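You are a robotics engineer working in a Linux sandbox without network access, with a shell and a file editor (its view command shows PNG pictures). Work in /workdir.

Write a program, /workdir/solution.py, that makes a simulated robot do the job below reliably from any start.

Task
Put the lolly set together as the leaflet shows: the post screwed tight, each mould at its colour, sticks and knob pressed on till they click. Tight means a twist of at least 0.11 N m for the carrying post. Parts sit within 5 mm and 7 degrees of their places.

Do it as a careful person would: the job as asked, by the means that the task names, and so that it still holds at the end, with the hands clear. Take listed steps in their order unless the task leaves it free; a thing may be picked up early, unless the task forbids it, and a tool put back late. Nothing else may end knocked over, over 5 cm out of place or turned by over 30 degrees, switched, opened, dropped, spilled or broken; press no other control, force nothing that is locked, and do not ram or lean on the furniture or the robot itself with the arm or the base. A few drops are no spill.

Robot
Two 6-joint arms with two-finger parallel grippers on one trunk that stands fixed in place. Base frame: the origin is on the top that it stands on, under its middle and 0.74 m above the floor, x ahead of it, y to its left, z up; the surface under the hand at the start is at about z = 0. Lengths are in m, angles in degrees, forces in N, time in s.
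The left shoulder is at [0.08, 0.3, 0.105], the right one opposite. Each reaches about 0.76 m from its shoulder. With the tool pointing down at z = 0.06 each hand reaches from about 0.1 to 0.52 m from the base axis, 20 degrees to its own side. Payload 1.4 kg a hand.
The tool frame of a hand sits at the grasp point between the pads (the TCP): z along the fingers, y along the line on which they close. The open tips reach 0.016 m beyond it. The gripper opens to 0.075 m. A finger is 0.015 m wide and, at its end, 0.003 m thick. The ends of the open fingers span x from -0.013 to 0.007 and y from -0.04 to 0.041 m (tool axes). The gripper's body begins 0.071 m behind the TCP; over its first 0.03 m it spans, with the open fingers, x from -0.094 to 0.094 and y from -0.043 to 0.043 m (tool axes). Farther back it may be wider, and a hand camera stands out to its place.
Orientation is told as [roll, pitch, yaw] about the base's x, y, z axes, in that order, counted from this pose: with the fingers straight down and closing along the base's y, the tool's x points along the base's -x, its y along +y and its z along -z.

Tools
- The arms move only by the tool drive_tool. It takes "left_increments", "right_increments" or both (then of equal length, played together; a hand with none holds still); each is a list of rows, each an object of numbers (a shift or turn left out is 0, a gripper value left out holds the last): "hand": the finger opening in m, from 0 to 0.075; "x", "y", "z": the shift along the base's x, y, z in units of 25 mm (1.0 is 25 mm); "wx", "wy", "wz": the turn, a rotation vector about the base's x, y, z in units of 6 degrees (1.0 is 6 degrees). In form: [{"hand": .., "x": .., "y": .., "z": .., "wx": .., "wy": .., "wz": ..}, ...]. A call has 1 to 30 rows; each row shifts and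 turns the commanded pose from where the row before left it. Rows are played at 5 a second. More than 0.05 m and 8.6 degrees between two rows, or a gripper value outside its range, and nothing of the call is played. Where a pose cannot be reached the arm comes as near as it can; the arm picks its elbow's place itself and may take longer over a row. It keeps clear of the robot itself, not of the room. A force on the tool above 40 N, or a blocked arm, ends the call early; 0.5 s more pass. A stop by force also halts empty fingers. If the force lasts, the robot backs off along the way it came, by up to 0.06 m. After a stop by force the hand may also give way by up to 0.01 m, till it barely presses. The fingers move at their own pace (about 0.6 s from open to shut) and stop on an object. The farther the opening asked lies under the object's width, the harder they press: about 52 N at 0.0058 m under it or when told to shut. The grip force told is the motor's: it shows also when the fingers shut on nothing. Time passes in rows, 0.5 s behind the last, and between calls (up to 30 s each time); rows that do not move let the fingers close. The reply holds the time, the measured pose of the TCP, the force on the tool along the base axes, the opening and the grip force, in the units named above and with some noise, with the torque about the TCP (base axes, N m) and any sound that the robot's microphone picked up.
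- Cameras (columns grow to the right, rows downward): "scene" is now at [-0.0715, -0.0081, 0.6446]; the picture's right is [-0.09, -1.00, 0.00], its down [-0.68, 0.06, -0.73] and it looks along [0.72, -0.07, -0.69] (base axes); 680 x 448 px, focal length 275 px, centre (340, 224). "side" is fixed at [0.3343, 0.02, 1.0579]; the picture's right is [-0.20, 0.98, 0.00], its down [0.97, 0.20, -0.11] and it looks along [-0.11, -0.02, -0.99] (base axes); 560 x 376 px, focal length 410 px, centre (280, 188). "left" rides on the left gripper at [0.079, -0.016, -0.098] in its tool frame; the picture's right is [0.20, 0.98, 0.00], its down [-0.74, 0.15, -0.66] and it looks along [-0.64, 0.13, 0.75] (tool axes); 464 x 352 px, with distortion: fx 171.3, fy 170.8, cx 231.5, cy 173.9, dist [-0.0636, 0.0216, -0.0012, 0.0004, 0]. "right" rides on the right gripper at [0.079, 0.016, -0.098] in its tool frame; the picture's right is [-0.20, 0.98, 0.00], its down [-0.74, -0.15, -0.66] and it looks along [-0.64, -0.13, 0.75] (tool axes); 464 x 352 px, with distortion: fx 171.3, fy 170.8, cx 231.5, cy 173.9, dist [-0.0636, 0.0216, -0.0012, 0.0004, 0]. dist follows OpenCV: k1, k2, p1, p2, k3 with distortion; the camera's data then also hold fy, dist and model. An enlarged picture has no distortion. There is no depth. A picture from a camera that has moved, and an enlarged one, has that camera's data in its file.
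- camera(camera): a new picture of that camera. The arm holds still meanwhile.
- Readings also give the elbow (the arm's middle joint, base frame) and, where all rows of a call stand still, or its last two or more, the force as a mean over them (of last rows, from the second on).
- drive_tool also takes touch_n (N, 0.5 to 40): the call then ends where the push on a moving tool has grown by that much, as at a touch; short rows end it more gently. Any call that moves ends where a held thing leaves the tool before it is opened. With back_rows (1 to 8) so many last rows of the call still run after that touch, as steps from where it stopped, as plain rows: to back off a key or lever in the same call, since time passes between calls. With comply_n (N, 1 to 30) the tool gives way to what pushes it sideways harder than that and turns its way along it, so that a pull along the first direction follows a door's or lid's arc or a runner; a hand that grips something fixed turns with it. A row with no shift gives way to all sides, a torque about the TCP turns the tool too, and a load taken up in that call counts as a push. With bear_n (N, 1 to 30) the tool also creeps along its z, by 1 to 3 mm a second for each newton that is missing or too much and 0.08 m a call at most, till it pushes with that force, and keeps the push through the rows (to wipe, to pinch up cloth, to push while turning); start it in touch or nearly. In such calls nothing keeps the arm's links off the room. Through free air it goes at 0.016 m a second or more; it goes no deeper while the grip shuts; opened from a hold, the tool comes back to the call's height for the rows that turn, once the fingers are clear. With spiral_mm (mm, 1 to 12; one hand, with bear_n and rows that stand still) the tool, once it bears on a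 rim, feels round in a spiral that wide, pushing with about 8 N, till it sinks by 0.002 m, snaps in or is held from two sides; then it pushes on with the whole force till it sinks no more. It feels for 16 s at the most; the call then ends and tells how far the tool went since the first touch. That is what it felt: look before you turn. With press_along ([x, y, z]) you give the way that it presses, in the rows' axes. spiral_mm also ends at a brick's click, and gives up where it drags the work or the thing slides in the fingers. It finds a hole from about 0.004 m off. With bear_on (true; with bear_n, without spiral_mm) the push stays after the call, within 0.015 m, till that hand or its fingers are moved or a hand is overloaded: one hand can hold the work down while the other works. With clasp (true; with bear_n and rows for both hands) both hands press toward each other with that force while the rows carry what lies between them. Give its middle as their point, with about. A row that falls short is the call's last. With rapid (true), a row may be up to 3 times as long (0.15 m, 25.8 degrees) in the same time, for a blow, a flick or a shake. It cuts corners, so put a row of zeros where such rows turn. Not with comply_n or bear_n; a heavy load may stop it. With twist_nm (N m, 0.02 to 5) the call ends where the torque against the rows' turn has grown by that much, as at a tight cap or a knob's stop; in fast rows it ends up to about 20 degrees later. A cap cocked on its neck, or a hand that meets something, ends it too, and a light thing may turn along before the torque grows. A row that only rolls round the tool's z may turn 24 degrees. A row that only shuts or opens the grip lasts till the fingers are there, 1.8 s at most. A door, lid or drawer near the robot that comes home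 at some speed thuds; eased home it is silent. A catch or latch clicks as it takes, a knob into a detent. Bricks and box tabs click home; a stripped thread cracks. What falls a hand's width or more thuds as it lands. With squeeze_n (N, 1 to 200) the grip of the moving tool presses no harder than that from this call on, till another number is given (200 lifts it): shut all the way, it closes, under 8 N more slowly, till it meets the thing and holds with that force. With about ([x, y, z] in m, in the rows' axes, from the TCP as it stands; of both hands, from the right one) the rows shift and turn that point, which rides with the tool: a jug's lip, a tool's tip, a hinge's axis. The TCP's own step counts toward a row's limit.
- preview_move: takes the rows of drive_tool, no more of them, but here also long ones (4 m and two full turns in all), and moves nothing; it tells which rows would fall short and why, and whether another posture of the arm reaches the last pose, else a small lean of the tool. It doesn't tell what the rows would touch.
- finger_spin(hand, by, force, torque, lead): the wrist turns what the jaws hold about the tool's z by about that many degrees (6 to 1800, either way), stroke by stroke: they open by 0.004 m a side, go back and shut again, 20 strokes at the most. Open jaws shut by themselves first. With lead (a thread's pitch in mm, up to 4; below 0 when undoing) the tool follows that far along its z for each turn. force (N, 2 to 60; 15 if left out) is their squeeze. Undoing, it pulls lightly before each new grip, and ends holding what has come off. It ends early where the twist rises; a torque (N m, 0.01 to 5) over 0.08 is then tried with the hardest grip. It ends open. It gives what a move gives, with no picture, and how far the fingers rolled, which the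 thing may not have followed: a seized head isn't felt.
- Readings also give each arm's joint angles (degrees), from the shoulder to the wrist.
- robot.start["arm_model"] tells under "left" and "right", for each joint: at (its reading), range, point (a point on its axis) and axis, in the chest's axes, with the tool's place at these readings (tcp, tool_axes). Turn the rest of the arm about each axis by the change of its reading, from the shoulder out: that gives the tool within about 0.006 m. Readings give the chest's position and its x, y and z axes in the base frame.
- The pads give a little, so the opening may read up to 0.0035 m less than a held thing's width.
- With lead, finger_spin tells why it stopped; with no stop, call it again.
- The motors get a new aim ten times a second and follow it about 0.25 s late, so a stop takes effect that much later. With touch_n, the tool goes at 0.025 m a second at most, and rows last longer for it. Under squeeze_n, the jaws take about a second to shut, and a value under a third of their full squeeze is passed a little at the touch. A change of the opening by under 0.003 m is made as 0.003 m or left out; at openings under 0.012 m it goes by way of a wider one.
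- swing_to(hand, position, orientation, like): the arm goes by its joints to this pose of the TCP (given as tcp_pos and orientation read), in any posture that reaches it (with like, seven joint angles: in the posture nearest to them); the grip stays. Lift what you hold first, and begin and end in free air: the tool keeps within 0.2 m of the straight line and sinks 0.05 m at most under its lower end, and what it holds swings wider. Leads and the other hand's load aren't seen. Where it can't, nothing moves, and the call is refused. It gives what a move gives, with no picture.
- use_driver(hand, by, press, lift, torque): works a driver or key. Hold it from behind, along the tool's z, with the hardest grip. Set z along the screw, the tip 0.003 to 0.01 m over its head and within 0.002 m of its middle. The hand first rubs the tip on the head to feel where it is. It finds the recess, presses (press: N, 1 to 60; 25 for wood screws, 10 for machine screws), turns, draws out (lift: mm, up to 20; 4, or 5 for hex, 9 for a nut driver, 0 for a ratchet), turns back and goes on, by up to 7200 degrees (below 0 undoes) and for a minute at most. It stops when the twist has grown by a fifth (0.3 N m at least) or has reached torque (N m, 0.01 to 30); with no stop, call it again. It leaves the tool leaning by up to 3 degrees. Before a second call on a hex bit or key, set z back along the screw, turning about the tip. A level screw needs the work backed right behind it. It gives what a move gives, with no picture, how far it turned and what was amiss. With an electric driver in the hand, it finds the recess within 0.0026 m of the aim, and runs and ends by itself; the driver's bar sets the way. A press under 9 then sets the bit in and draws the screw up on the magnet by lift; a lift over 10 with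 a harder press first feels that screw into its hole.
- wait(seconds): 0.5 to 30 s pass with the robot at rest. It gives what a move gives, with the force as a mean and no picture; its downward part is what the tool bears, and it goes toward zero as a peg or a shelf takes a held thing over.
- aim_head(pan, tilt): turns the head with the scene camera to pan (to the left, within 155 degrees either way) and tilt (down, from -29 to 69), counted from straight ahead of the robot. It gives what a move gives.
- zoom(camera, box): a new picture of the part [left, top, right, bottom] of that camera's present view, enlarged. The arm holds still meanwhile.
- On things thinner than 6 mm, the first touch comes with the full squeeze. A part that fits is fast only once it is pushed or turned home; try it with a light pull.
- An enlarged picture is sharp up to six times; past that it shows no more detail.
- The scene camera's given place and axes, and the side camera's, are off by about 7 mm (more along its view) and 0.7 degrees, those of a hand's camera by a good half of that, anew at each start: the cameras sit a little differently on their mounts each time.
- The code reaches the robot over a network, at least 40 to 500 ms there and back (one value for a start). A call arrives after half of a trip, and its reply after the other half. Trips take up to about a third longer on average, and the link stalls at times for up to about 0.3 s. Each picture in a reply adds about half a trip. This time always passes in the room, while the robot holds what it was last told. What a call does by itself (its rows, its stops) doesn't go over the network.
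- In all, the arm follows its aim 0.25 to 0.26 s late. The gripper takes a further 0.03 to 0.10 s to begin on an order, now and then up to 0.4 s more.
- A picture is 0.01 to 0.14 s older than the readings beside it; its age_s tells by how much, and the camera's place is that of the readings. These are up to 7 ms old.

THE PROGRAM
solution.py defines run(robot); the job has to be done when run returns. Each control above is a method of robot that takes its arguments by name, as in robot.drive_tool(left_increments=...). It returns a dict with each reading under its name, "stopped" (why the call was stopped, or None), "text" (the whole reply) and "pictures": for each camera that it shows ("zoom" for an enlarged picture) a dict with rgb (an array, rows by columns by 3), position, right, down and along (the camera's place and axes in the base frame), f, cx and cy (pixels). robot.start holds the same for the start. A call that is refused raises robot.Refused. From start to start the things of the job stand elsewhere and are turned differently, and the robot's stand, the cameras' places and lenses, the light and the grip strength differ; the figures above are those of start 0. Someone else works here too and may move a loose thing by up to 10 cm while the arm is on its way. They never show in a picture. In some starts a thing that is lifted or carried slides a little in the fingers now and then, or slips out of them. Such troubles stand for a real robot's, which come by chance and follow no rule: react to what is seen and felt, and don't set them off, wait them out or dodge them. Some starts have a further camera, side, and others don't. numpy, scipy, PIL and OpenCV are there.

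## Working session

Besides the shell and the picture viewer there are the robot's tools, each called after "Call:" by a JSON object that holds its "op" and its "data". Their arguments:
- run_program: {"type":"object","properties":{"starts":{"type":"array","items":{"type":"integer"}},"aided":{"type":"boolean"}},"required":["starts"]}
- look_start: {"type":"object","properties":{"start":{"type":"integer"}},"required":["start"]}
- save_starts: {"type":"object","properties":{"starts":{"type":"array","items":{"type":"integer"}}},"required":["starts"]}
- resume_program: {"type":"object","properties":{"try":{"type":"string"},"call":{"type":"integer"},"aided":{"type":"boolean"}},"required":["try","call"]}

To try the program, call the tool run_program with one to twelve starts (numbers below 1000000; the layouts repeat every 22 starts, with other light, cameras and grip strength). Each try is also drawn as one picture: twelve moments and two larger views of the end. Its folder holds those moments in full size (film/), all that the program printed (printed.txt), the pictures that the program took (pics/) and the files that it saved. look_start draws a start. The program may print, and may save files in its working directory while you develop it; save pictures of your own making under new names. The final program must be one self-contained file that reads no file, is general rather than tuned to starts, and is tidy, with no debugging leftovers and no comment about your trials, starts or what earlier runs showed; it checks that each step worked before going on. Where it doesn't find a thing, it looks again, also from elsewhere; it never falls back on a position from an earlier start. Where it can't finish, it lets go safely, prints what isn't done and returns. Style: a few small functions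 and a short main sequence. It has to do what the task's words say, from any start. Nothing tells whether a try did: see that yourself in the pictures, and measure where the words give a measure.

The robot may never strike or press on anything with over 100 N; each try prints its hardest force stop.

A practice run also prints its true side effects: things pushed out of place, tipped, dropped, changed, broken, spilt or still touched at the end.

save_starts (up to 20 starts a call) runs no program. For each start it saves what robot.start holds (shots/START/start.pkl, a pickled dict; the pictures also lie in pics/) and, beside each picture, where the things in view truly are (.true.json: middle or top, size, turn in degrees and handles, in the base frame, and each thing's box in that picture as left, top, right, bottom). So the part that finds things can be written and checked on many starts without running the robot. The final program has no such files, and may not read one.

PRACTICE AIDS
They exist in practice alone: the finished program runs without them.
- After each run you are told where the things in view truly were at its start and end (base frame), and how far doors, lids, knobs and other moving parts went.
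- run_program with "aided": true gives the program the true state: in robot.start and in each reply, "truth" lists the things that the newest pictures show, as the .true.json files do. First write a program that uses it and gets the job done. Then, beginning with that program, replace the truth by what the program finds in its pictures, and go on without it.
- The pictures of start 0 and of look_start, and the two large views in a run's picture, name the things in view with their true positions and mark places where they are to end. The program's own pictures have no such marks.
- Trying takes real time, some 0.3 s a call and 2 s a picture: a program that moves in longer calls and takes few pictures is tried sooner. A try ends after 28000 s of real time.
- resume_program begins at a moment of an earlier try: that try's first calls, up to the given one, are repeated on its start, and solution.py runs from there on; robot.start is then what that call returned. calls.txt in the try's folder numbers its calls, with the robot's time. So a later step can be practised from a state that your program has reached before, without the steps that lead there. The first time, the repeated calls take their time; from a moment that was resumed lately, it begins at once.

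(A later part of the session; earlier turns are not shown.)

```bash
cd /workdir && ls && wc -l src/*.py && cat build.sh && cat src/kin.py src/fit.py
```

```text
__pycache__
build.sh
calib.py
calib2.py
calib3.py
calib4.py
dev.py
dims.py
knob1.py
knob2.py
lay.py
pics
pl1.py
pl2.py
runs
sheet.py
shots
solution.py
src
start0
sv0.py
sv1.py
tile.py
  168 src/arm.py
   85 src/calibrate.py
   62 src/cell.py
   38 src/devkit.py
   38 src/exp1.py
   33 src/exp10.py
   49 src/exp11.py
   36 src/exp2.py
   34 src/exp3.py
   12 src/exp4.py
   14 src/exp5.py
   29 src/exp6.py
   27 src/exp7.py
   39 src/exp8.py
   15 src/exp9.py
   38 src/expbase.py
   33 src/expkit.py
  225 src/fit.py
   72 src/grips.py
  135 src/kin.py
  247 src/plan.py
  103 src/room.py
  149 src/skills.py
  220 src/survey.py
   51 src/things.py
 1952 total
#!/bin/bash
# usage: build.sh exp6  -> library + dev kit + experiment
cd /workdir; cat src/kin.py src/fit.py src/things.py src/arm.py src/room.py src/grips.py src/cell.py src/survey.py src/calibrate.py src/plan.py src/skills.py $(for f in "$@"; do echo src/$f.py; done) > solution.py; python -m py_compile solution.py
import collections
import functools
import itertools

import cv2
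import numpy as np
from scipy.optimize import least_squares
from scipy.sparse import coo_matrix
from scipy.sparse.csgraph import dijkstra
from scipy.spatial import ConvexHull, cKDTree
from scipy.spatial.distance import cdist
from scipy.spatial.transform import Rotation

# ---------------------------------------------------------------- geometry

UP = np.array([0.0, 0.0, 1.0])


def unit(v):
    v = np.asarray(v, float)
    return v / np.maximum(np.linalg.norm(v, axis=-1, keepdims=True), 1e-12)


def rot(vector):
    """Rotation matrix of a rotation vector in radians."""
    return cv2.Rodrigues(np.asarray(vector, float))[0]


def rotvec(t):
    return Rotation.from_matrix(t[:3, :3]).as_rotvec()


def pose(position=(0, 0, 0), rotation=None):
    t = np.eye(4)
    t[:3, 3] = position
    if rotation is not None:
        t[:3, :3] = rotation[:3, :3]
    return t


def shift(x=0.0, y=0.0, z=0.0):
    return pose((x, y, z))


def raised(t, height):
    return shift(z=height) @ t


def turn(axis, degrees):
    i = "xyz".index(axis)
    j, k = (i + 1) % 3, (i + 2) % 3
    t, a = np.eye(4), np.radians(degrees)
    t[j, j] = t[k, k] = np.cos(a)
    t[k, j], t[j, k] = np.sin(a), -np.sin(a)
    return t


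def inv(t):
    return pose(-t[:3, :3].T @ t[:3, 3], t[:3, :3].T)


def apply(t, points):
    return np.asarray(points, float) @ t[:3, :3].T + t[:3, 3]


def step_between(a, b):
    """Shift (m) and turn (rad), along the base's axes, that take pose a to pose b."""
    return np.r_[b[:3, 3] - a[:3, 3], rotvec(b[:3, :3] @ a[:3, :3].T)]


def stepped(a, step):
    return pose(a[:3, 3] + step[:3], rot(step[3:]) @ a[:3, :3])


def yaw_of(t):
    return np.degrees(np.arctan2(t[1, 0], t[0, 0]))


def tilt_of(t):
    return np.degrees(np.arccos(np.clip(t[2, 2], -1, 1)))


def wrap(degrees, period=360):
    return (degrees + period / 2) % period - period / 2


DOWN = turn("y", 180)

# ---------------------------------------------------------------- arm model

UPPER_ARM, FOREARM, WRIST_DROP = 0.264, (0.245, 0.06), 0.074
SHOULDER = shift(0.02, 0, 0.105)
FLANGE = shift(-0.044, 0, -0.1663) @ DOWN
JOINT_RANGE = np.array([[-148, 148], [-88, 118], [2, 175], [-88, 88], [-88, 88], [-118, 118]], float)


def link_frames(base, q):
    """Frames of shoulder, elbow, wrist, wrist centre and tool at the joint angles q (degrees)."""
    shoulder = base @ turn("z", q[0]) @ SHOULDER @ turn("y", q[1])
    elbow = shoulder @ shift(z=UPPER_ARM) @ turn("y", q[2] - 90)
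    wrist = elbow @ shift(FOREARM[0], 0, FOREARM[1]) @ turn("y", q[3] - 90)
    centre = wrist @ shift(z=-WRIST_DROP) @ turn("x", -q[4])
    return shoulder, elbow, wrist, centre, centre @ turn("z", -q[5]) @ FLANGE


def forward(base, q):
    return link_frames(base, q)[-1]


def inverse(base, tool):
    """Joint angles for a pose of the tool; None where it lies beyond the arm's length."""
    centre = inv(base) @ tool @ inv(FLANGE)
    yaw = np.degrees(np.arctan2(centre[1, 3], centre[0, 3]))
    m = inv(SHOULDER) @ turn("z", -yaw) @ centre
    pitch = np.arctan2(m[0, 2], m[2, 2])
    x, z = m[0, 3] + WRIST_DROP * np.sin(pitch), m[2, 3] + WRIST_DROP * np.cos(pitch)
    fore = np.hypot(*FOREARM)
    c = (x * x + z * z - UPPER_ARM ** 2 - fore ** 2) / (2 * UPPER_ARM * fore)
    if abs(c) >= 1:
        return None
    bend = np.arccos(c)
    lean = np.arctan2(x, z) - np.arctan2(fore * np.sin(bend), UPPER_ARM + fore * c)
    elbow = bend + np.arctan2(FOREARM[1], FOREARM[0])
    angles = [lean, elbow, pitch + np.pi - lean - elbow, np.arcsin(m[1, 2]), -np.arctan2(m[1, 0], m[1, 1])]
    return np.r_[yaw, wrap(np.degrees(angles))]


def margin(q):
    """Degrees that the joints keep from their ends."""
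    return -90.0 if q is None else np.minimum(q - JOINT_RANGE[:, 0], JOINT_RANGE[:, 1] - q).min()


def read_pose(reply, side):
    r = Rotation.from_euler("xyz", reply[side + "_orientation"], degrees=True).as_matrix()
    return pose(reply[side + "_tcp_pos"], r @ DOWN[:3, :3])

# ---------------------------------------------------------------- shapes and how they are fitted to pictures


def box(x, y, z):
    return np.array([(a, b, c) for a in x for b in y for c in z], float)


def ring(radius, z, sides=24):
    a = 2 * np.pi * np.arange(sides) / sides
    return np.c_[radius * np.cos(a), radius * np.sin(a), np.full(sides, z)]


def oblong(length, width, z, corner=0.0, at=(0, 0)):
    """Outline, counter-clockwise, of a level rectangle with rounded corners."""
    points = []
    for k, (sx, sy) in enumerate([(1, 1), (-1, 1), (-1, -1), (1, -1)]):
        for a in np.linspace(0, np.pi / 2, 5 if corner else 1) + k * np.pi / 2:
            points.append((at[0] + sx * (length / 2 - corner) + corner * np.cos(a),
                           at[1] + sy * (width / 2 - corner) + corner * np.sin(a), z))
    return np.array(points)


def along(a, b, spacing):
    n = max(1, int(round(np.linalg.norm(b - a) / spacing)))
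    return a + (b - a) * ((np.arange(n) + 0.5) / n)[:, None]


def dotted(triangle, spacing):
    n = int(np.linalg.norm(triangle - np.roll(triangle, 1, 0), axis=1).max() / spacing) + 1
    i, j = np.triu_indices(n + 1)
    return np.c_[i, j - i, n - j] / n @ triangle


def thinned(points, spacing):
    return points[np.unique(np.round(points / spacing), axis=0, return_index=True)[1]]


class Shape:
    """A thing as convex pieces (mm), with the outlines of its bright top faces (holes run clockwise)."""

    def __init__(self, pieces, faces=(), spacing=3.0, silhouette=True):
        self.pieces = [np.vstack(p) / 1000 for p in pieces]
        self.planes, edges, skin = [], [], []
        for corners in self.pieces:
            hull = ConvexHull(corners)
            skin += [dotted(corners[triangle], spacing / 1500) for triangle in hull.simplices]
            self.planes.append(np.unique(hull.equations.round(7), axis=0))
            for i, neighbours in enumerate(hull.neighbors):
                for k, j in enumerate(neighbours):
                    n, m = hull.equations[i, :3], hull.equations[j, :3]
                    if j > i and n @ m < 0.99999:
                        a, b = corners[np.delete(hull.simplices[i], k)]
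                        edges += [(p, unit(b - a), n, m, n + m) for p in along(a, b, spacing / 1000)]
        self.skin = thinned(np.vstack(skin), max(spacing, 3) / 1000)
        edges = edges if silhouette else []
        self.drawn = np.zeros(len(edges), bool)
        for outline in faces:
            for a, b in zip(outline / 1000, np.roll(outline, -1, 0) / 1000):
                t = unit(b - a)
                edges += [(p, t, UP, -UP, np.cross(t, UP)) for p in along(a, b, spacing / 1000)]
        self.drawn = np.r_[self.drawn, np.ones(len(edges) - len(self.drawn), bool)]
        if edges:
            self.points, self.tangents, self.first, self.second, self.outward = map(np.array, zip(*edges))
        self.corners, self.tree = np.vstack(self.pieces), cKDTree(self.skin)
        self.low, self.high = self.corners.min(0), self.corners.max(0)
        self.centre = (self.low + self.high) / 2
        self.radius = np.linalg.norm(self.corners - self.centre, axis=1).max()

    def gap(self, points, most):
        """How near points in the shape's own frame come to its skin, up to the most that matters."""
        near = points[((points > self.low - most) & (points < self.high + most)).all(1)]
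        return min(most, self.tree.query(near, distance_upper_bound=most)[0].min()) if len(near) else most

    def distance(self, points):
        """How far points in the shape's own frame lie outside it, at the least."""
        return np.min([(points @ p[:, :3].T + p[:, 3]).max(1) for p in self.planes], axis=0)

    def hides(self, eye, points, grow):
        """Which points the shape, grown by so much, hides from the eye (all in its own frame)."""
        hidden = np.zeros(len(points), bool)
        for p in self.planes:
            start = p[:, :3] @ eye + p[:, 3] - grow
            rate = (points - eye) @ p[:, :3].T
            t = -start / np.where(np.abs(rate) < 1e-12, 1e-12, rate)
            enter = np.where(rate < 0, t, 0).max(1)
            hidden |= enter < np.where(rate >= 0, t, 1).min(1)
        return hidden


class View:
    """A picture without distortion, and the camera's frame in the base's."""

    def __init__(self, picture, frame, white=1.0):
        self.rgb = cv2.GaussianBlur((picture["rgb"] / white).astype(np.float32), (0, 0), 0.8)
        self.f, self.middle = picture["f"], np.array([picture["cx"], picture["cy"]]) - 0.5
        self.size = np.array(self.rgb.shape[1::-1])
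        self.frame = frame
        self.blockers = []
        self.maps = {}

    def project(self, points):
        p = apply(inv(self.frame), points)
        return p[..., :2] / np.maximum(p[..., 2:], 1e-3) * self.f + self.middle

    def rays(self, pixels):
        p = (np.asarray(pixels, float) - self.middle) / self.f
        return np.concatenate([p, np.ones_like(p[..., :1])], -1) @ self.frame[:3, :3].T

    def on_level(self, pixels, z):
        rays, eye = self.rays(pixels), self.frame[:3, 3]
        return eye + rays * (z - eye[2]) / np.minimum(rays[..., 2:], -1e-3)

    def likeness(self, colour):
        if colour not in self.maps:
            self.maps[colour] = likeness(self.rgb, colour).astype(np.float32)
        return self.maps[colour]


def sample(image, pixels):
    p = pixels.astype(np.float32)
    return cv2.remap(image, p[..., 0], p[..., 1], cv2.INTER_LINEAR, borderMode=cv2.BORDER_REPLICATE)


def visible_edges(view, shape, at):
    """Points of the shape's outline that the view shows: index, place, pixel and outward direction."""
    eye = apply(inv(at), view.frame[:3, 3])
    to_eye = eye - shape.points
    front, back = (shape.first * to_eye).sum(1) > 0, (shape.second * to_eye).sum(1) > 0
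    index = np.flatnonzero(np.where(shape.drawn, front, front != back))
    local = shape.points[index]
    points = apply(at, local)
    pixels = view.project(points)
    keep = ((pixels > 3) & (pixels < view.size - 4)).all(1)
    beside = local + unit(shape.outward[index]) * 2e-4
    behind = eye + (beside - eye) * np.where(shape.drawn[index], 0.995, 3.0)[:, None]
    keep &= ~shape.hides(eye, behind, 0.0)
    for other, place, grow in view.blockers:
        to_other = inv(place)
        keep &= ~other.hides(apply(to_other, view.frame[:3, 3]), apply(to_other, points), grow)
    index, points, pixels = index[keep], points[keep], pixels[keep]
    tangent = view.project(points + shape.tangents[index] @ at[:3, :3].T * 1e-3) - pixels
    outward = view.project(points + shape.outward[index] @ at[:3, :3].T * 1e-3) - pixels
    normals = unit(tangent[:, ::-1] * (1, -1))
    return index, points, pixels, normals * np.where((normals * outward).sum(1) < 0, -1, 1)[:, None]


def best_offset(view, colour, pixels, normals, reach):
    """The shift of the whole outline, in pixels, that lays it best on the edges of that colour."""
    stride = max(2.0, reach / 16)
    soft = cv2.GaussianBlur(view.likeness(colour) if colour else view.rgb, (0, 0), stride * 0.8)
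    grid = np.arange(-reach, reach + 1e-6, stride)
    offsets = np.stack(np.meshgrid(grid, grid), -1).reshape(-1, 1, 2)
    few = slice(None, None, max(1, len(pixels) // 200))
    p, n = pixels[few] + offsets, normals[few] * stride * 1.5
    fall = sample(soft, p - n) - sample(soft, p + n)
    score = np.clip(fall if colour else np.linalg.norm(fall, axis=2) / 100, -0.1, 0.4).mean(1)
    return offsets[np.argmax(score * (1 - 0.15 * (offsets[:, 0] ** 2).sum(1) / reach ** 2)), 0]


def nearest_edges(view, colour, pixels, normals, drawn, reach):
    """For each point of an outline, how far out the picture's edge lies, and how clear it is (0 to 1)."""
    s = np.arange(-int(reach) - 4, int(reach) + 5, dtype=float)
    line = pixels[:, None] + normals[:, None] * s[:, None]
    rgb = sample(view.rgb, line)
    slope = np.linalg.norm(rgb[:, 2:] - rgb[:, :-2], axis=2)
    a, b, c = slope[:, 2:-4], slope[:, 3:-3], slope[:, 4:-2]
    clear = np.clip(b / 14, 0, 1) * (b >= a) * (b > c)
    if colour:
        like, inner, outer = sample(view.likeness(colour), line), rgb[:, 1:-7].sum(2), rgb[:, 7:-1].sum(2)
        darker = np.clip(6 * (inner - outer) / (inner + 30), 0, 1) * (like[:, 2:-6] > 0.3)
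        clear *= np.maximum(darker * drawn[:, None], np.clip(2 * (like[:, 1:-7] - like[:, 7:-1]), 0, 1))
    else:
        clear *= b > 7
    s = s[4:-4]
    best = np.argmax(clear * np.sqrt(b) / (1 + (s / reach) ** 2), axis=1)
    a, b, c, clear = (v[np.arange(len(best)), best] for v in (a, b, c, clear))
    return s[best] + np.clip(0.5 * (c - a) / np.maximum(2 * b - a - c, 1e-3), -0.5, 0.5), clear


class Fit:
    """Where a thing is, how many points of its outline are in view, and how many of them were found."""

    def __init__(self, at, shown, count):
        self.at, self.shown, self.count, self.share = at, shown, count, count / max(shown, 1)

    def hidden(self):
        return self.shown < 25

    def merit(self):
        return self.count / (self.shown + 25)


def fit(views, shape, colour, guess, slack, pivot=None, search=0.0, reach=0.004):
    """Move the shape from its guessed pose till its outline lies on the edges that the views show.

    Without a colour any edge counts. slack is how far the guess may be off (mm and degrees), along and about the
    axes of the frame pivot."""
    pivot = guess @ pose(shape.centre) if pivot is None else pivot
    held, moved = inv(pivot) @ guess, np.zeros(6)
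    prior = np.diag(1 / np.r_[np.array(slack[:3]) / 1000, np.radians(slack[3:])] ** 2)
    rounds = ([None] if search else []) + list(np.geomspace(reach, 0.0007, 9))
    for wide in rounds:
        frame = pivot @ pose(moved[:3], rot(moved[3:]))
        matrix, vector, shown, count = prior.copy(), -prior @ moved, 0, 0
        for view in views:
            index, points, pixels, normals = visible_edges(view, shape, frame @ held)
            if len(index) < 4:
                continue
            scale = view.f / np.median(apply(inv(view.frame), points)[:, 2])
            if wide is None:
                miss = normals @ best_offset(view, colour, pixels, normals, search * scale)
                weight = np.full(len(miss), 0.02)
            else:
                span = max(2.5, wide * scale)
                miss, clear = nearest_edges(view, colour, pixels, normals, shape.drawn[index], span)
                weight = 0.25 * clear / (1 + (3 * miss / span) ** 2) ** 2 / max(1.0, span / 3)
                shown, count = shown + len(miss), count + np.sum((clear > 0.2) & (np.abs(miss) < span * 0.6))
            axes = pivot[:3, :3].T
            moves = [np.tile(a, (len(points), 1)) for a in axes] + [np.cross(a, points - frame[:3, 3]) for a in axes]
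            slopes = ((view.project(points + 1e-5 * np.array(moves)) - pixels) * normals).sum(2) / 1e-5
            matrix += (slopes * weight) @ slopes.T
            vector += (slopes * weight) @ miss
        moved += np.linalg.solve(matrix, vector)
    return Fit(pivot @ pose(moved[:3], rot(moved[3:])) @ held, shown, count)
```

```bash
cd /workdir && cat src/things.py src/arm.py
```

```text
# ---------------------------------------------------------------- the things of the job (mm) and the robot's body

COLUMN, ROW, DECK, POCKET_FLOOR, STUD_TOP = 72, 40, 34, 6, 46
POCKETS = {"red": (-COLUMN, ROW), "orange": (0, ROW), "yellow": (COLUMN, ROW),
           "green": (-COLUMN, -ROW), "blue": (0, -ROW), "purple": (COLUMN, -ROW)}
STAND = Shape([[box((-110, 110), (-70, 70), (0, DECK))]],
              [oblong(220, 140, DECK)] + [oblong(43, 24.7, DECK, at=p)[::-1] for p in POCKETS.values()]
              + [oblong(36, 8, DECK + 0.2, at=(x, y * 61 / ROW))[::-1] for x, y in POCKETS.values()],
              spacing=4, silhouette=False)
MOULD = Shape([[oblong(38.5, 20, 0, 4.6), oblong(46, 26.8, 88, 7)]], [oblong(41.8, 22.6, 88, 5.6)[::-1]], spacing=2)
STICK = Shape([[oblong(23.6, 11.9, 1, 2.6), oblong(23.6, 11.9, 33.7, 2.6), oblong(17.2, 8.8, 39, 2.5)],
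               [oblong(53, 34, 0, 9), oblong(53, 34, 3, 9)],
               [oblong(41, 21.5, 1, 6), oblong(41, 21.5, -4, 6), oblong(37, 18, -6.5, 5)],
               [oblong(11, 3.2, 0, 1), oblong(11, 3.2, -51.8, 1), oblong(6.2, 3.2, -56, 1)]], spacing=1.5)
POST = Shape([[ring(8.1, 0), ring(8.1, 95)], [ring(13, 94.4, 8), ring(13, 124.6, 8)],
              [ring(5, 124), ring(5, 134.6), ring(3.6, 136)]], spacing=2)
KNOB = Shape([[ring(17 * np.cos(a), 28 + 17 * np.sin(a), 20) for a in np.linspace(-1.4, 1.4, 11)],
              [ring(11.2, 0, 20), ring(11.2, 13.5, 20)]], spacing=1.5)
LOW_RACK = Shape([[box((-110, 110), (-70, 70), (0, 14))]], spacing=5)
TALL_RACK = Shape([[box((-110, 110), (-115, 25), (0, 64))], [box((-110, 110), (24, 115), (0, 34))]], spacing=5)

# Hue, half the width of its band, and least saturation.
HUES = {"red": (1, 13, 0.4), "orange": (25, 11, 0.5), "yellow": (45, 12, 0.5), "green": (127, 30, 0.38),
        "teal": (182, 20, 0.4), "blue": (217, 16, 0.42), "purple": (270, 28, 0.3)}


def likeness(rgb, colour):
    """How much each pixel of a white-balanced picture looks like the colour, from 0 to 1."""
    hue, saturation, value = cv2.split(cv2.cvtColor(rgb, cv2.COLOR_RGB2HSV))
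    if colour == "white":
        low = rgb.min(2)
        return np.clip(low / np.percentile(low, 98), 0, 1) ** 2
    middle, width, least = HUES[colour]
    return (np.clip(2.5 - 2 * np.abs(wrap(hue - middle)) / width, 0, 1)
            * np.clip(0.5 + (saturation - least) / 0.2, 0, 1) * np.clip((value - 12) / 15, 0, 1))


def white_of(rgb):
    """The colour cast of a picture, from the brightest pixels that are not clipped."""
    pixels = rgb.reshape(-1, 3).astype(np.float32)
    pixels = pixels[pixels.max(1) < 250]
    white = pixels[pixels.min(1) >= np.percentile(pixels.min(1), 94)].mean(0)
    return white / white.mean()


SHAPES = {"stand": STAND, "post": POST, "knob": KNOB, "low rack": LOW_RACK, "tall rack": TALL_RACK}
COLOURS = {"stand": "white", "post": "teal", "knob": None, "low rack": None, "tall rack": None}
for _colour in POCKETS:
    SHAPES[_colour + " mould"], SHAPES[_colour + " stick"] = MOULD, STICK
    COLOURS[_colour + " mould"] = COLOURS[_colour + " stick"] = _colour

# ---------------------------------------------------------------- an arm, its camera and its errors

PARK = np.array([35, -45, 125, 40, 0, 0], float)
GIVE = np.array([0.74, 0.74, 0.74, 5.9, 6.4, 6.2])  # degrees that each joint yields to a newton metre
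SHAKE = np.array([1.0, 1.2, -1.2, 1.2, 1.0, 1.0])
# What the readings leave out, give or take: the joints' offsets and their flex under gravity, shift and turn of the
# hand's camera, shift and lean of the arm's foot (mm and degrees).
ERRORS = np.r_[0, 0, 0, 0, 0, 0, 0.04, 0.03, 0.3, -1.0, 0, 0, 0, 0, 0, 0, 0, 0, -1.5, 0, -0.6]
ERROR_SPREAD = np.r_[1, 1, 1, 4, 3, 3, 0.04, 0.06, 0.15, 0.3, 4, 4, 6, 0.4, 0.4, 0.4, 12, 10, 4, 0.3, 0.4]


class Trouble(Exception):
    """A step did not work out."""


def camera_frame(picture):
    return pose(picture["position"], np.array([picture["right"], picture["down"], picture["along"]]).T)


def bent(q, errors):
    """By how many degrees the joints truly differ from their readings q."""
    lean = np.radians(q[1:4].sum() - 180)
    pitch = -1.37 * np.sin(lean)
    elbow = 4.57 * np.cos(np.radians(q[1] + q[2] - 103.8)) + pitch
    shoulder = 7.43 * np.sin(np.radians(q[1])) + elbow
    side = 0.5 * np.cos(lean) * np.sin(np.radians(q[4]))
    return errors[:6] + np.r_[0, errors[6:10] * (shoulder, elbow, pitch, side), 0]


def zoom_box(picture, frame, points, border=0.15):
    """The part of a camera's picture that shows the points."""
    size = np.array(picture["rgb"].shape[1::-1])
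    p = apply(inv(frame), points)
    p = p[:, :2] / np.maximum(p[:, 2:], 0.02)
    p *= 1 - 0.05 * ("dist" in picture) * np.minimum((p ** 2).sum(1, keepdims=True), 2)
    p = p * picture["f"] + (picture["cx"], picture["cy"])
    half = size / 2 * np.clip((1 + 2 * border) * (np.ptp(p, axis=0) / size).max(), 1 / 6, 1)
    middle = np.clip((p.min(0) + p.max(0)) / 2, half, size - half)
    return [int(round(v)) for v in np.r_[middle - half, middle + half]]


class Arm:
    """One arm. Its poses are true ones: the errors of its readings are taken off."""

    def __init__(self, robot, side):
        self.robot, self.side = robot, side
        self.base = shift(0.06, 0.3 if side == "left" else -0.3)
        self.reply, self.lens, self.push = robot.start, robot.start["pictures"][side], 0.0
        self.take_stock()
        self.mount = inv(self.order) @ camera_frame(self.lens)
        self.set_errors(ERRORS)
        self.white, self.calibrated, self.clicked, self.other = 1.0, False, False, None
        self.holds, self.held, self.span = None, None, 0.0
        self.park = PARK * (1 if side == "left" else -1, 1, 1, 1, 1, 1)

    def joints(self):
        return inverse(self.base, read_pose(self.reply, self.side))

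    def width(self):
        return self.reply[self.side + "_width"]

    def set_errors(self, errors):
        self.errors = errors
        self.camera = self.mount @ pose(errors[10:13] / 1000, rot(np.radians(errors[13:16])))
        self.foot = self.base @ pose(errors[16:19] / 1000, rot(np.radians([errors[19], errors[20], 0])))

    def frames(self, q=None):
        q = self.joints() if q is None else q
        return link_frames(self.foot, q + bent(q, self.errors))

    def tool(self, q=None):
        return self.frames(q)[-1]

    def eye(self, q=None):
        return self.tool(q) @ self.camera

    def solve(self, tool, least=2.0):
        """The readings at which the tool is truly at this pose; None where it cannot get."""
        true = inverse(self.foot, tool)
        if margin(true) < least:
            return None
        q = true - bent(true - bent(true, self.errors), self.errors)
        return q if margin(q) >= least else None

    def need(self, tool):
        q = self.solve(tool, 0.0)
        if q is None:
            raise Trouble("a pose is out of the %s arm's reach" % self.side)
        return q

    def levers(self, q):
        """How far the tool sinks, in metres a radian, as each joint turns."""
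        return (forward(self.base, q)[2, 3] - np.array([forward(self.base, q + e)[2, 3] for e in np.eye(6) * 0.1])) / np.radians(0.1)

    def leaning(self, q, push):
        """The pose to order for the soft joints to stay at q while the tool pushes straight down with so many newtons."""
        return forward(self.base, q + push * self.levers(q) * GIVE if push else q)

    def take_stock(self):
        self.aim = self.joints()
        self.order = self.leaning(self.aim, self.push)

    def drive(self, rows, **options):
        self.reply = self.robot.drive_tool(**{self.side + "_increments": rows}, **options)
        self.clicked |= any(word in self.reply.get("heard", "") for word in ("click", "snap"))
        if self.reply["stopped"] or any("out of reach" in key for key in self.reply):
            self.push = 0.0
            self.take_stock()
            raise Trouble("the %s arm was held up: %s" % (self.side, self.reply["stopped"] or "out of reach"))

    def play(self, postures, push=None):
        """Run through joint postures, one a row, while the downward push changes to a new value."""
        rows, pushes = [], np.linspace(self.push, self.push if push is None else push, len(postures) + 1)[1:]
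        for self.aim, self.push in zip(postures, pushes):
            step = step_between(self.order, self.leaning(self.aim, self.push))
            parts = int(max(np.linalg.norm(step[:3]) / 0.045, np.linalg.norm(step[3:]) / 0.14)) + 1
            values = np.r_[step[:3] / 0.025, np.degrees(step[3:]) / 6] / parts
            rows += [dict(zip(("x", "y", "z", "wx", "wy", "wz"), values.tolist()))] * parts
            self.order = stepped(self.order, step)
        for first in range(0, len(rows), 30):
            self.drive(rows[first:first + 30])

    def swing(self, goal):
        """Go by the joints to a posture, starting and ending gently."""
        start = self.aim
        far = np.linalg.norm(self.tool(goal)[:3, 3] - self.tool(start)[:3, 3])
        rows = int(max(np.abs(goal - start).max() / 4, far / 0.02)) + 2
        self.play([start + (goal - start) * (1 - np.cos(np.pi * k / rows)) / 2 for k in range(1, rows + 1)])

    def follow(self, tools, pace=0.005, shake=0.0, push=None):
        """Go straight from pose to pose, so many metres a row. Shaking frees the joints from their friction."""
        line = []
        for start, end in zip([self.tool(self.aim)] + tools, tools):
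            step = step_between(start, end)
            rows = int(max(np.linalg.norm(step[:3]), 0.15 * np.linalg.norm(step[3:])) / pace) + 1
            line += [self.need(stepped(start, step * k / rows)) for k in range(1, rows + 1)]
        sizes = np.r_[np.ones(len(line)), np.linspace(0.9, 0.3, 6), 0] * shake if shake else np.zeros(len(line))
        self.play([line[min(k, len(line) - 1)] + SHAKE * size * (-1) ** k for k, size in enumerate(sizes)], push)

    def slide(self, tool, **manner):
        self.follow([tool], **manner)

    def miss(self, tool):
        step = step_between(self.tool(), tool)
        return np.linalg.norm(step[:3]) + 0.05 * np.linalg.norm(step[3:])

    def settle(self, tool, within=0.0012):
        """Come to rest at a pose in free air, as closely as the joints' friction lets the arm."""
        goal = self.need(tool)
        for _ in range(4):
            self.play([goal + SHAKE * size * (-1) ** k for k, size in enumerate(np.r_[np.linspace(1, 0.2, 10), 0])])
            self.take_stock()
            if self.miss(tool) < within:
                break

    def grip(self, opening):
        self.drive([{"hand": float(np.clip(opening, 0, 0.075))}] + [{}] * 2)

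    def snap(self, points, border=0.15):
        """An enlarged picture of the points, and the joint readings at which it was taken."""
        box_ = zoom_box(self.lens, self.eye(), points, border)
        picture = self.robot.zoom(camera=self.side, box=box_)["pictures"]["zoom"]
        return picture, inverse(self.base, camera_frame(picture) @ inv(self.mount))

    def look(self, points, border=0.15):
        picture, q = self.snap(points, border)
        return View(picture, self.eye(q), self.white)
```

```bash
cd /workdir && cat src/room.py src/grips.py src/cell.py
```

```text
# ---------------------------------------------------------------- keeping clear of things

FINGER = Shape([[box((-9, 7), (0, 2.5), (16,)), box((-22, 7), (0, 5), (0,))],
                [box((-22, 7), (0, 5), (0,)), box((-42, 8), (0, 14), (-24,)), box((-62, 9), (0, 20), (-40,)),
                 box((-62, 10), (0, 26), (-68,))],
                [box((-62,), (0, 14), (-40, -68)), box((-97,), (0, 14), (-53, -68))]], spacing=4)
PALM = Shape([[box((-97, 10), (-43, 43), (-66, -96))], [box((-94, -70), (-25, 25), (-96, -108))],
              [ring(29, -96, 12) - (44, 0, 0), ring(29, -170, 12) - (44, 0, 0)]], spacing=9)
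CAMERA = Shape([[box((68, 108), (-3, 35), (-93, -133))], [box((-15,), (-6, 6), (-108, -122)), box((80,), (8, 22), (-106, -120))]],
               spacing=7)
FOOT = Shape([[ring(55, 0, 16), ring(55, 145, 16)], [box((-36, 36), (-100, 100), (0, 6))]], spacing=7)
POLE = Shape([[ring(58, 0, 16), ring(58, 30, 16), ring(45, 500, 16)]], spacing=12)
LEAFLET = Shape([[box((505, 515), (-400, 400), (0, 330))]], spacing=12)
LINK = Shape([[ring(50 * np.cos(a), 50 * np.sin(a), 10) for a in np.linspace(-1.3, 1.3, 5)]], spacing=12)
MIRROR = np.diag([1.0, -1.0, 1.0, 1.0])


def hand_parts(side, opening):
    """The gripper as shapes with their places in the tool's frame."""
    jaw = shift(y=opening / 2)
    return [(FINGER, jaw), (FINGER, MIRROR @ jaw), (PALM, np.eye(4)), (CAMERA, MIRROR if side == "left" else np.eye(4))]


def hand_points(side, opening):
    return np.vstack([apply(at, shape.skin) for shape, at in hand_parts(side, opening)])


def bones(arm, q=None):
    """Points along the middle of upper arm, forearm and wrist."""
    shoulder, elbow, wrist, centre, _ = (f[:3, 3] for f in arm.frames(q))
    k = np.linspace(0, 1, 12)[:, None]
    return np.vstack([shoulder + (elbow - shoulder) * k, elbow + (wrist - elbow) * k, centre])


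def arm_bodies(arm, q):
    """An arm in a posture, as shapes with their places."""
    tool = arm.tool(q)
    return ([(shape, tool @ at) for shape, at in hand_parts(arm.side, arm.width())]
            + [(LINK, pose(point)) for point in bones(arm, q)[::2]] + [(FOOT, arm.foot)])


class Room:
    """All that one arm has to keep clear of while the other is parked."""

    def __init__(self, arm, things, without=()):
        self.arm = arm
        bodies = [(FOOT, arm.foot), (POLE, np.eye(4)), (LEAFLET, np.eye(4))] + arm_bodies(arm.other, arm.other.park)
        bodies += [(SHAPES[name], at) for name, at in things.items() if name not in without]
        self.bodies = [(shape, inv(at)) for shape, at in bodies]
        boxes = [apply(at, shape.corners) for shape, at in bodies]
        self.lows, self.highs = np.array([b.min(0) for b in boxes]), np.array([b.max(0) for b in boxes])

    def gap(self, points, most, first=0):
        """How near the points come to the table or any body from the first on, up to the most that matters."""
        low, high = points.min(0), points.max(0)
        most = min(most, low[2] + 0.002)
        for k in np.flatnonzero(((self.lows < high + most) & (self.highs > low - most)).all(1)):
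            if k >= first and most > 0:
                most = self.bodies[k][0].gap(apply(self.bodies[k][1], points), most)
        return most

    def clearance(self, q, carried, most):
        """The same for the arm in a posture, with points that ride on its tool."""
        points, links = apply(self.arm.tool(q), carried), bones(self.arm, q)
        to_itself = cdist(points[::7], links[:19]).min() - 0.035
        return min(self.gap(points, most), self.gap(links[6:], most + 0.045, first=1) - 0.045, to_itself)

    def passable(self, a, b, carried, ends, wanted):
        """Whether the way by the joints from a to b keeps the wanted gap, or nearly that of the end it is close to."""
        count = int(np.abs(b - a).max() / 1.5) + 2
        for k in np.random.default_rng(0).permutation(count):
            q = a + (b - a) * k / (count - 1)
            least = min([wanted] + [gap - 0.002 + 0.0007 * np.abs(q - end).max() for end, gap in ends])
            if self.clearance(q, carried, wanted) < least:
                return False
        return True

    def route(self, goal, carried, wanted):
        """Postures that lead from the present one to the goal, by way of others tried at random."""
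        arm, random = self.arm, np.random.default_rng(0)
        ends = [(q, self.clearance(q, carried, wanted)) for q in (arm.aim, goal)]
        if self.passable(arm.aim, goal, carried, ends, wanted):
            return [goal]
        trees = [[[arm.aim]], [[goal]]]
        for attempt in range(600):
            a, b = (tree[random.integers(len(tree))][-1] for tree in trees)
            wide = min(1.0, 0.3 + attempt / 40)
            step = wide * random.normal((0, 0, 0.09, 0, 0, 0), (0.06, 0.06, 0.04, 0.3, 0.3, 0.3))
            via = arm.solve(stepped(arm.tool(a + (b - a) * random.choice([0, 0.5, 1])), step))
            if via is None or self.clearance(via, carried, wanted) < wanted:
                continue
            ways = [next((way + [via] for way in sorted(tree, key=lambda way: np.abs(way[-1] - via).max() + 30 * len(way))[:4]
                          if self.passable(way[-1], via, carried, ends, wanted)), None) for tree in trees]
            if ways[0] and ways[1]:
                return ways[0][1:] + ways[1][-2::-1]
            for tree, way in zip(trees, ways):
                tree += [way] if way else []
        raise Trouble("there is no free way for the %s arm" % arm.side)

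    def travel(self, goal, carried, wanted=0.02):
        for q in self.route(goal, carried, wanted):
            self.arm.swing(q)

# ---------------------------------------------------------------- how the parts are held and where they belong

PLAY = 0.016  # how much wider than a part the fingers stand when they come and go


class Grip:
    """A way to hold a part: the tool's poses in the part's frame that its symmetry makes alike."""

    def __init__(self, tool, copies, width, cost):
        self.tools = [turn("z", 360 * k / copies) @ tool for k in range(copies)]
        self.width, self.cost = width, cost


def grips_across(shape, copies, height, yaw, width, flattest=0):
    """The grips across a width of a part, at a height, for all tilts of the tool from the flattest on that clear it."""
    for tilt, back in itertools.product(range(-110, 111, 5), (0, 9)):
        tool = shift(z=height / 1000) @ turn("z", yaw) @ turn("y", -tilt) @ DOWN @ shift(x=0.002, z=-back / 1000)
        if (abs(tilt) >= flattest and (tilt % 10 == 0 or 0 < tilt < 90)
                and shape.distance(apply(tool, hand_points("left", width / 1000 + 0.006)[::3])).min() > 0.002):
            yield Grip(tool, copies, width / 1000, abs(tilt - 20) / 30 + back / 4 + (yaw != 90) / 2)


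class Kind:
    """A kind of part (mm). It is lifted by so much to come free; entry is how far above its seat it meets its host, and
    push is the most that fastening it takes (N). It comes in the slots of a rack, and lies on the table turned about x and y."""

    def __init__(self, shape, copies, across, lift, entry, push, rack, slots, lying):
        self.shape, self.copies, self.lift, self.entry, self.push = shape, copies, lift / 1000, entry / 1000, push
        self.rack, self.slots = rack, [pose(np.array(slot) / 1000) for slot in slots]
        turns = [turn("x", x) @ turn("y", y) for x, y in lying]
        self.rests = [raised(t, -apply(t, shape.corners)[:, 2].min()) for t in turns]
        self.grips = sorted((grip for way in across for grip in grips_across(shape, copies, *way)), key=lambda grip: grip.cost)

    def lift_at(self, at):
        return self.lift if tilt_of(at) < 30 else 0.04


KINDS = {
    "post": Kind(POST, copies=8, across=[(109, 22.5, 24)], lift=50, entry=12, push=12,
                 rack="tall rack", slots=[(45, 78, 4)], lying=[(92.5, 0)]),
    "knob": Kind(KNOB, copies=16, across=[(28, 90, 34)], lift=35, entry=11, push=32,
                 rack="tall rack", slots=[(-45, 78, 34)], lying=[(0, 0), (78, 0)]),
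    "mould": Kind(MOULD, copies=2, across=[(78, 90, 46), (78, 0, 26.8), (45, 90, 42.3, 70)], lift=50, entry=28, push=0,
                  rack="low rack", slots=itertools.product((-74, 0, 74), (-40, 40), [5]),
                  lying=[(0, 0), (87.8, 0), (0, 87.6), (180, 0)]),
    "stick": Kind(STICK, copies=2, across=[(26, 90, 23.6), (26, 0, 11.9), (16, 90, 23.6, 70), (-40, 90, 11, 70)],
                  lift=72, entry=7, push=32, rack="tall rack", slots=itertools.product((-74, 0, 74), (-85, -5), [64]),
                  lying=[(108, 0), (74.5, 0), (0, 115), (0, 68)])}
# Each part's host and its seat there.
SEATS = {"post": ("stand", shift(z=DECK / 1000)), "knob": ("post", shift(z=0.1246))}
for _colour, _pocket in POCKETS.items():
    SEATS[_colour + " mould"] = ("stand", shift(_pocket[0] / 1000, _pocket[1] / 1000, POCKET_FLOOR / 1000))
    SEATS[_colour + " stick"] = (_colour + " mould", shift(z=0.088))
# The leaflet's steps.
STEPS = [["post"], ["knob"]] + [[colour + kind for colour in row] for row in (("yellow", "orange", "red"), ("purple", "blue", "green"))
                                for kind in (" mould", " stick")]
ORDER = sum(STEPS, [])


def kind_of(name):
    return KINDS[name.split()[-1]]


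def seat_of(name, things):
    host, seat = SEATS[name]
    return things[host] @ seat


def seat_on_stand(name):
    host, seat = SEATS[name]
    return seat if host == "stand" else seat_on_stand(host) @ seat

# ---------------------------------------------------------------- what the robot knows


class Cell:
    """The robot, where the things are believed to be, which parts are in their seats, and which have been made fast."""

    def __init__(self, robot):
        self.things, self.seated, self.fast, self.head = {}, [], set(), None
        self.arms = [Arm(robot, "left"), Arm(robot, "right")]
        self.arms[0].other, self.arms[1].other = self.arms[::-1]

    def room(self, arm, *without):
        return Room(arm, self.things, without + (arm.holds,))

    def with_stand_at(self, at):
        motion = at @ inv(self.things.get("stand", at))
        return {**self.things, **{name: motion @ self.things[name] for name in self.seated}, "stand": at}

    def place(self, name, at):
        self.things = self.with_stand_at(at) if name == "stand" else {**self.things, name: at}

    def bodies(self, name, at):
        """What else there is, as shapes with their places, if a thing is at a pose."""
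        things = self.with_stand_at(at) if name == "stand" else dict(self.things)
        things.update({arm.holds: arm.tool() @ arm.held for arm in self.arms if arm.holds})
        return ([(SHAPES[other], place) for other, place in things.items() if other != name]
                + [body for arm in self.arms for body in arm_bodies(arm, arm.joints())])

    def slots(self, name):
        """The free slots of a part's rack."""
        kind = kind_of(name)
        slots = [self.things[kind.rack] @ slot for slot in kind.slots if kind.rack in self.things]
        return [slot for slot in slots
                if all(apart(slot, at, kind.shape) > 0.03 for other, at in self.things.items() if other != name and other in SEATS)]

    def at_seat(self, name, above):
        """Whether a part stands in its seat, at most so far above it."""
        if name not in self.things:
            return False
        off = inv(seat_of(name, self.things)) @ self.things[name]
        return (np.hypot(*off[:2, 3]) < 0.004 and -0.004 < off[2, 3] < above and tilt_of(off) < 5
                and (kind_of(name).copies > 2 or abs(wrap(yaw_of(off), 180)) < 6))


def travel(cell, arm, q):
    """Bring the arm, with what it holds, to a posture, once the other is out of the way."""
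    if np.abs(arm.other.aim - arm.other.park).max() > 3:
        travel_alone(cell, arm.other, arm.other.park)
    travel_alone(cell, arm, q)


def travel_alone(cell, arm, q):
    points = hand_points(arm.side, arm.width())
    if arm.holds:
        points = np.vstack([points, apply(arm.held, SHAPES[arm.holds].skin)])
    cell.room(arm).travel(q, points)


def park(cell, arm):
    if np.abs(arm.aim - arm.park).max() > 3:
        travel_alone(cell, arm, arm.park)
```

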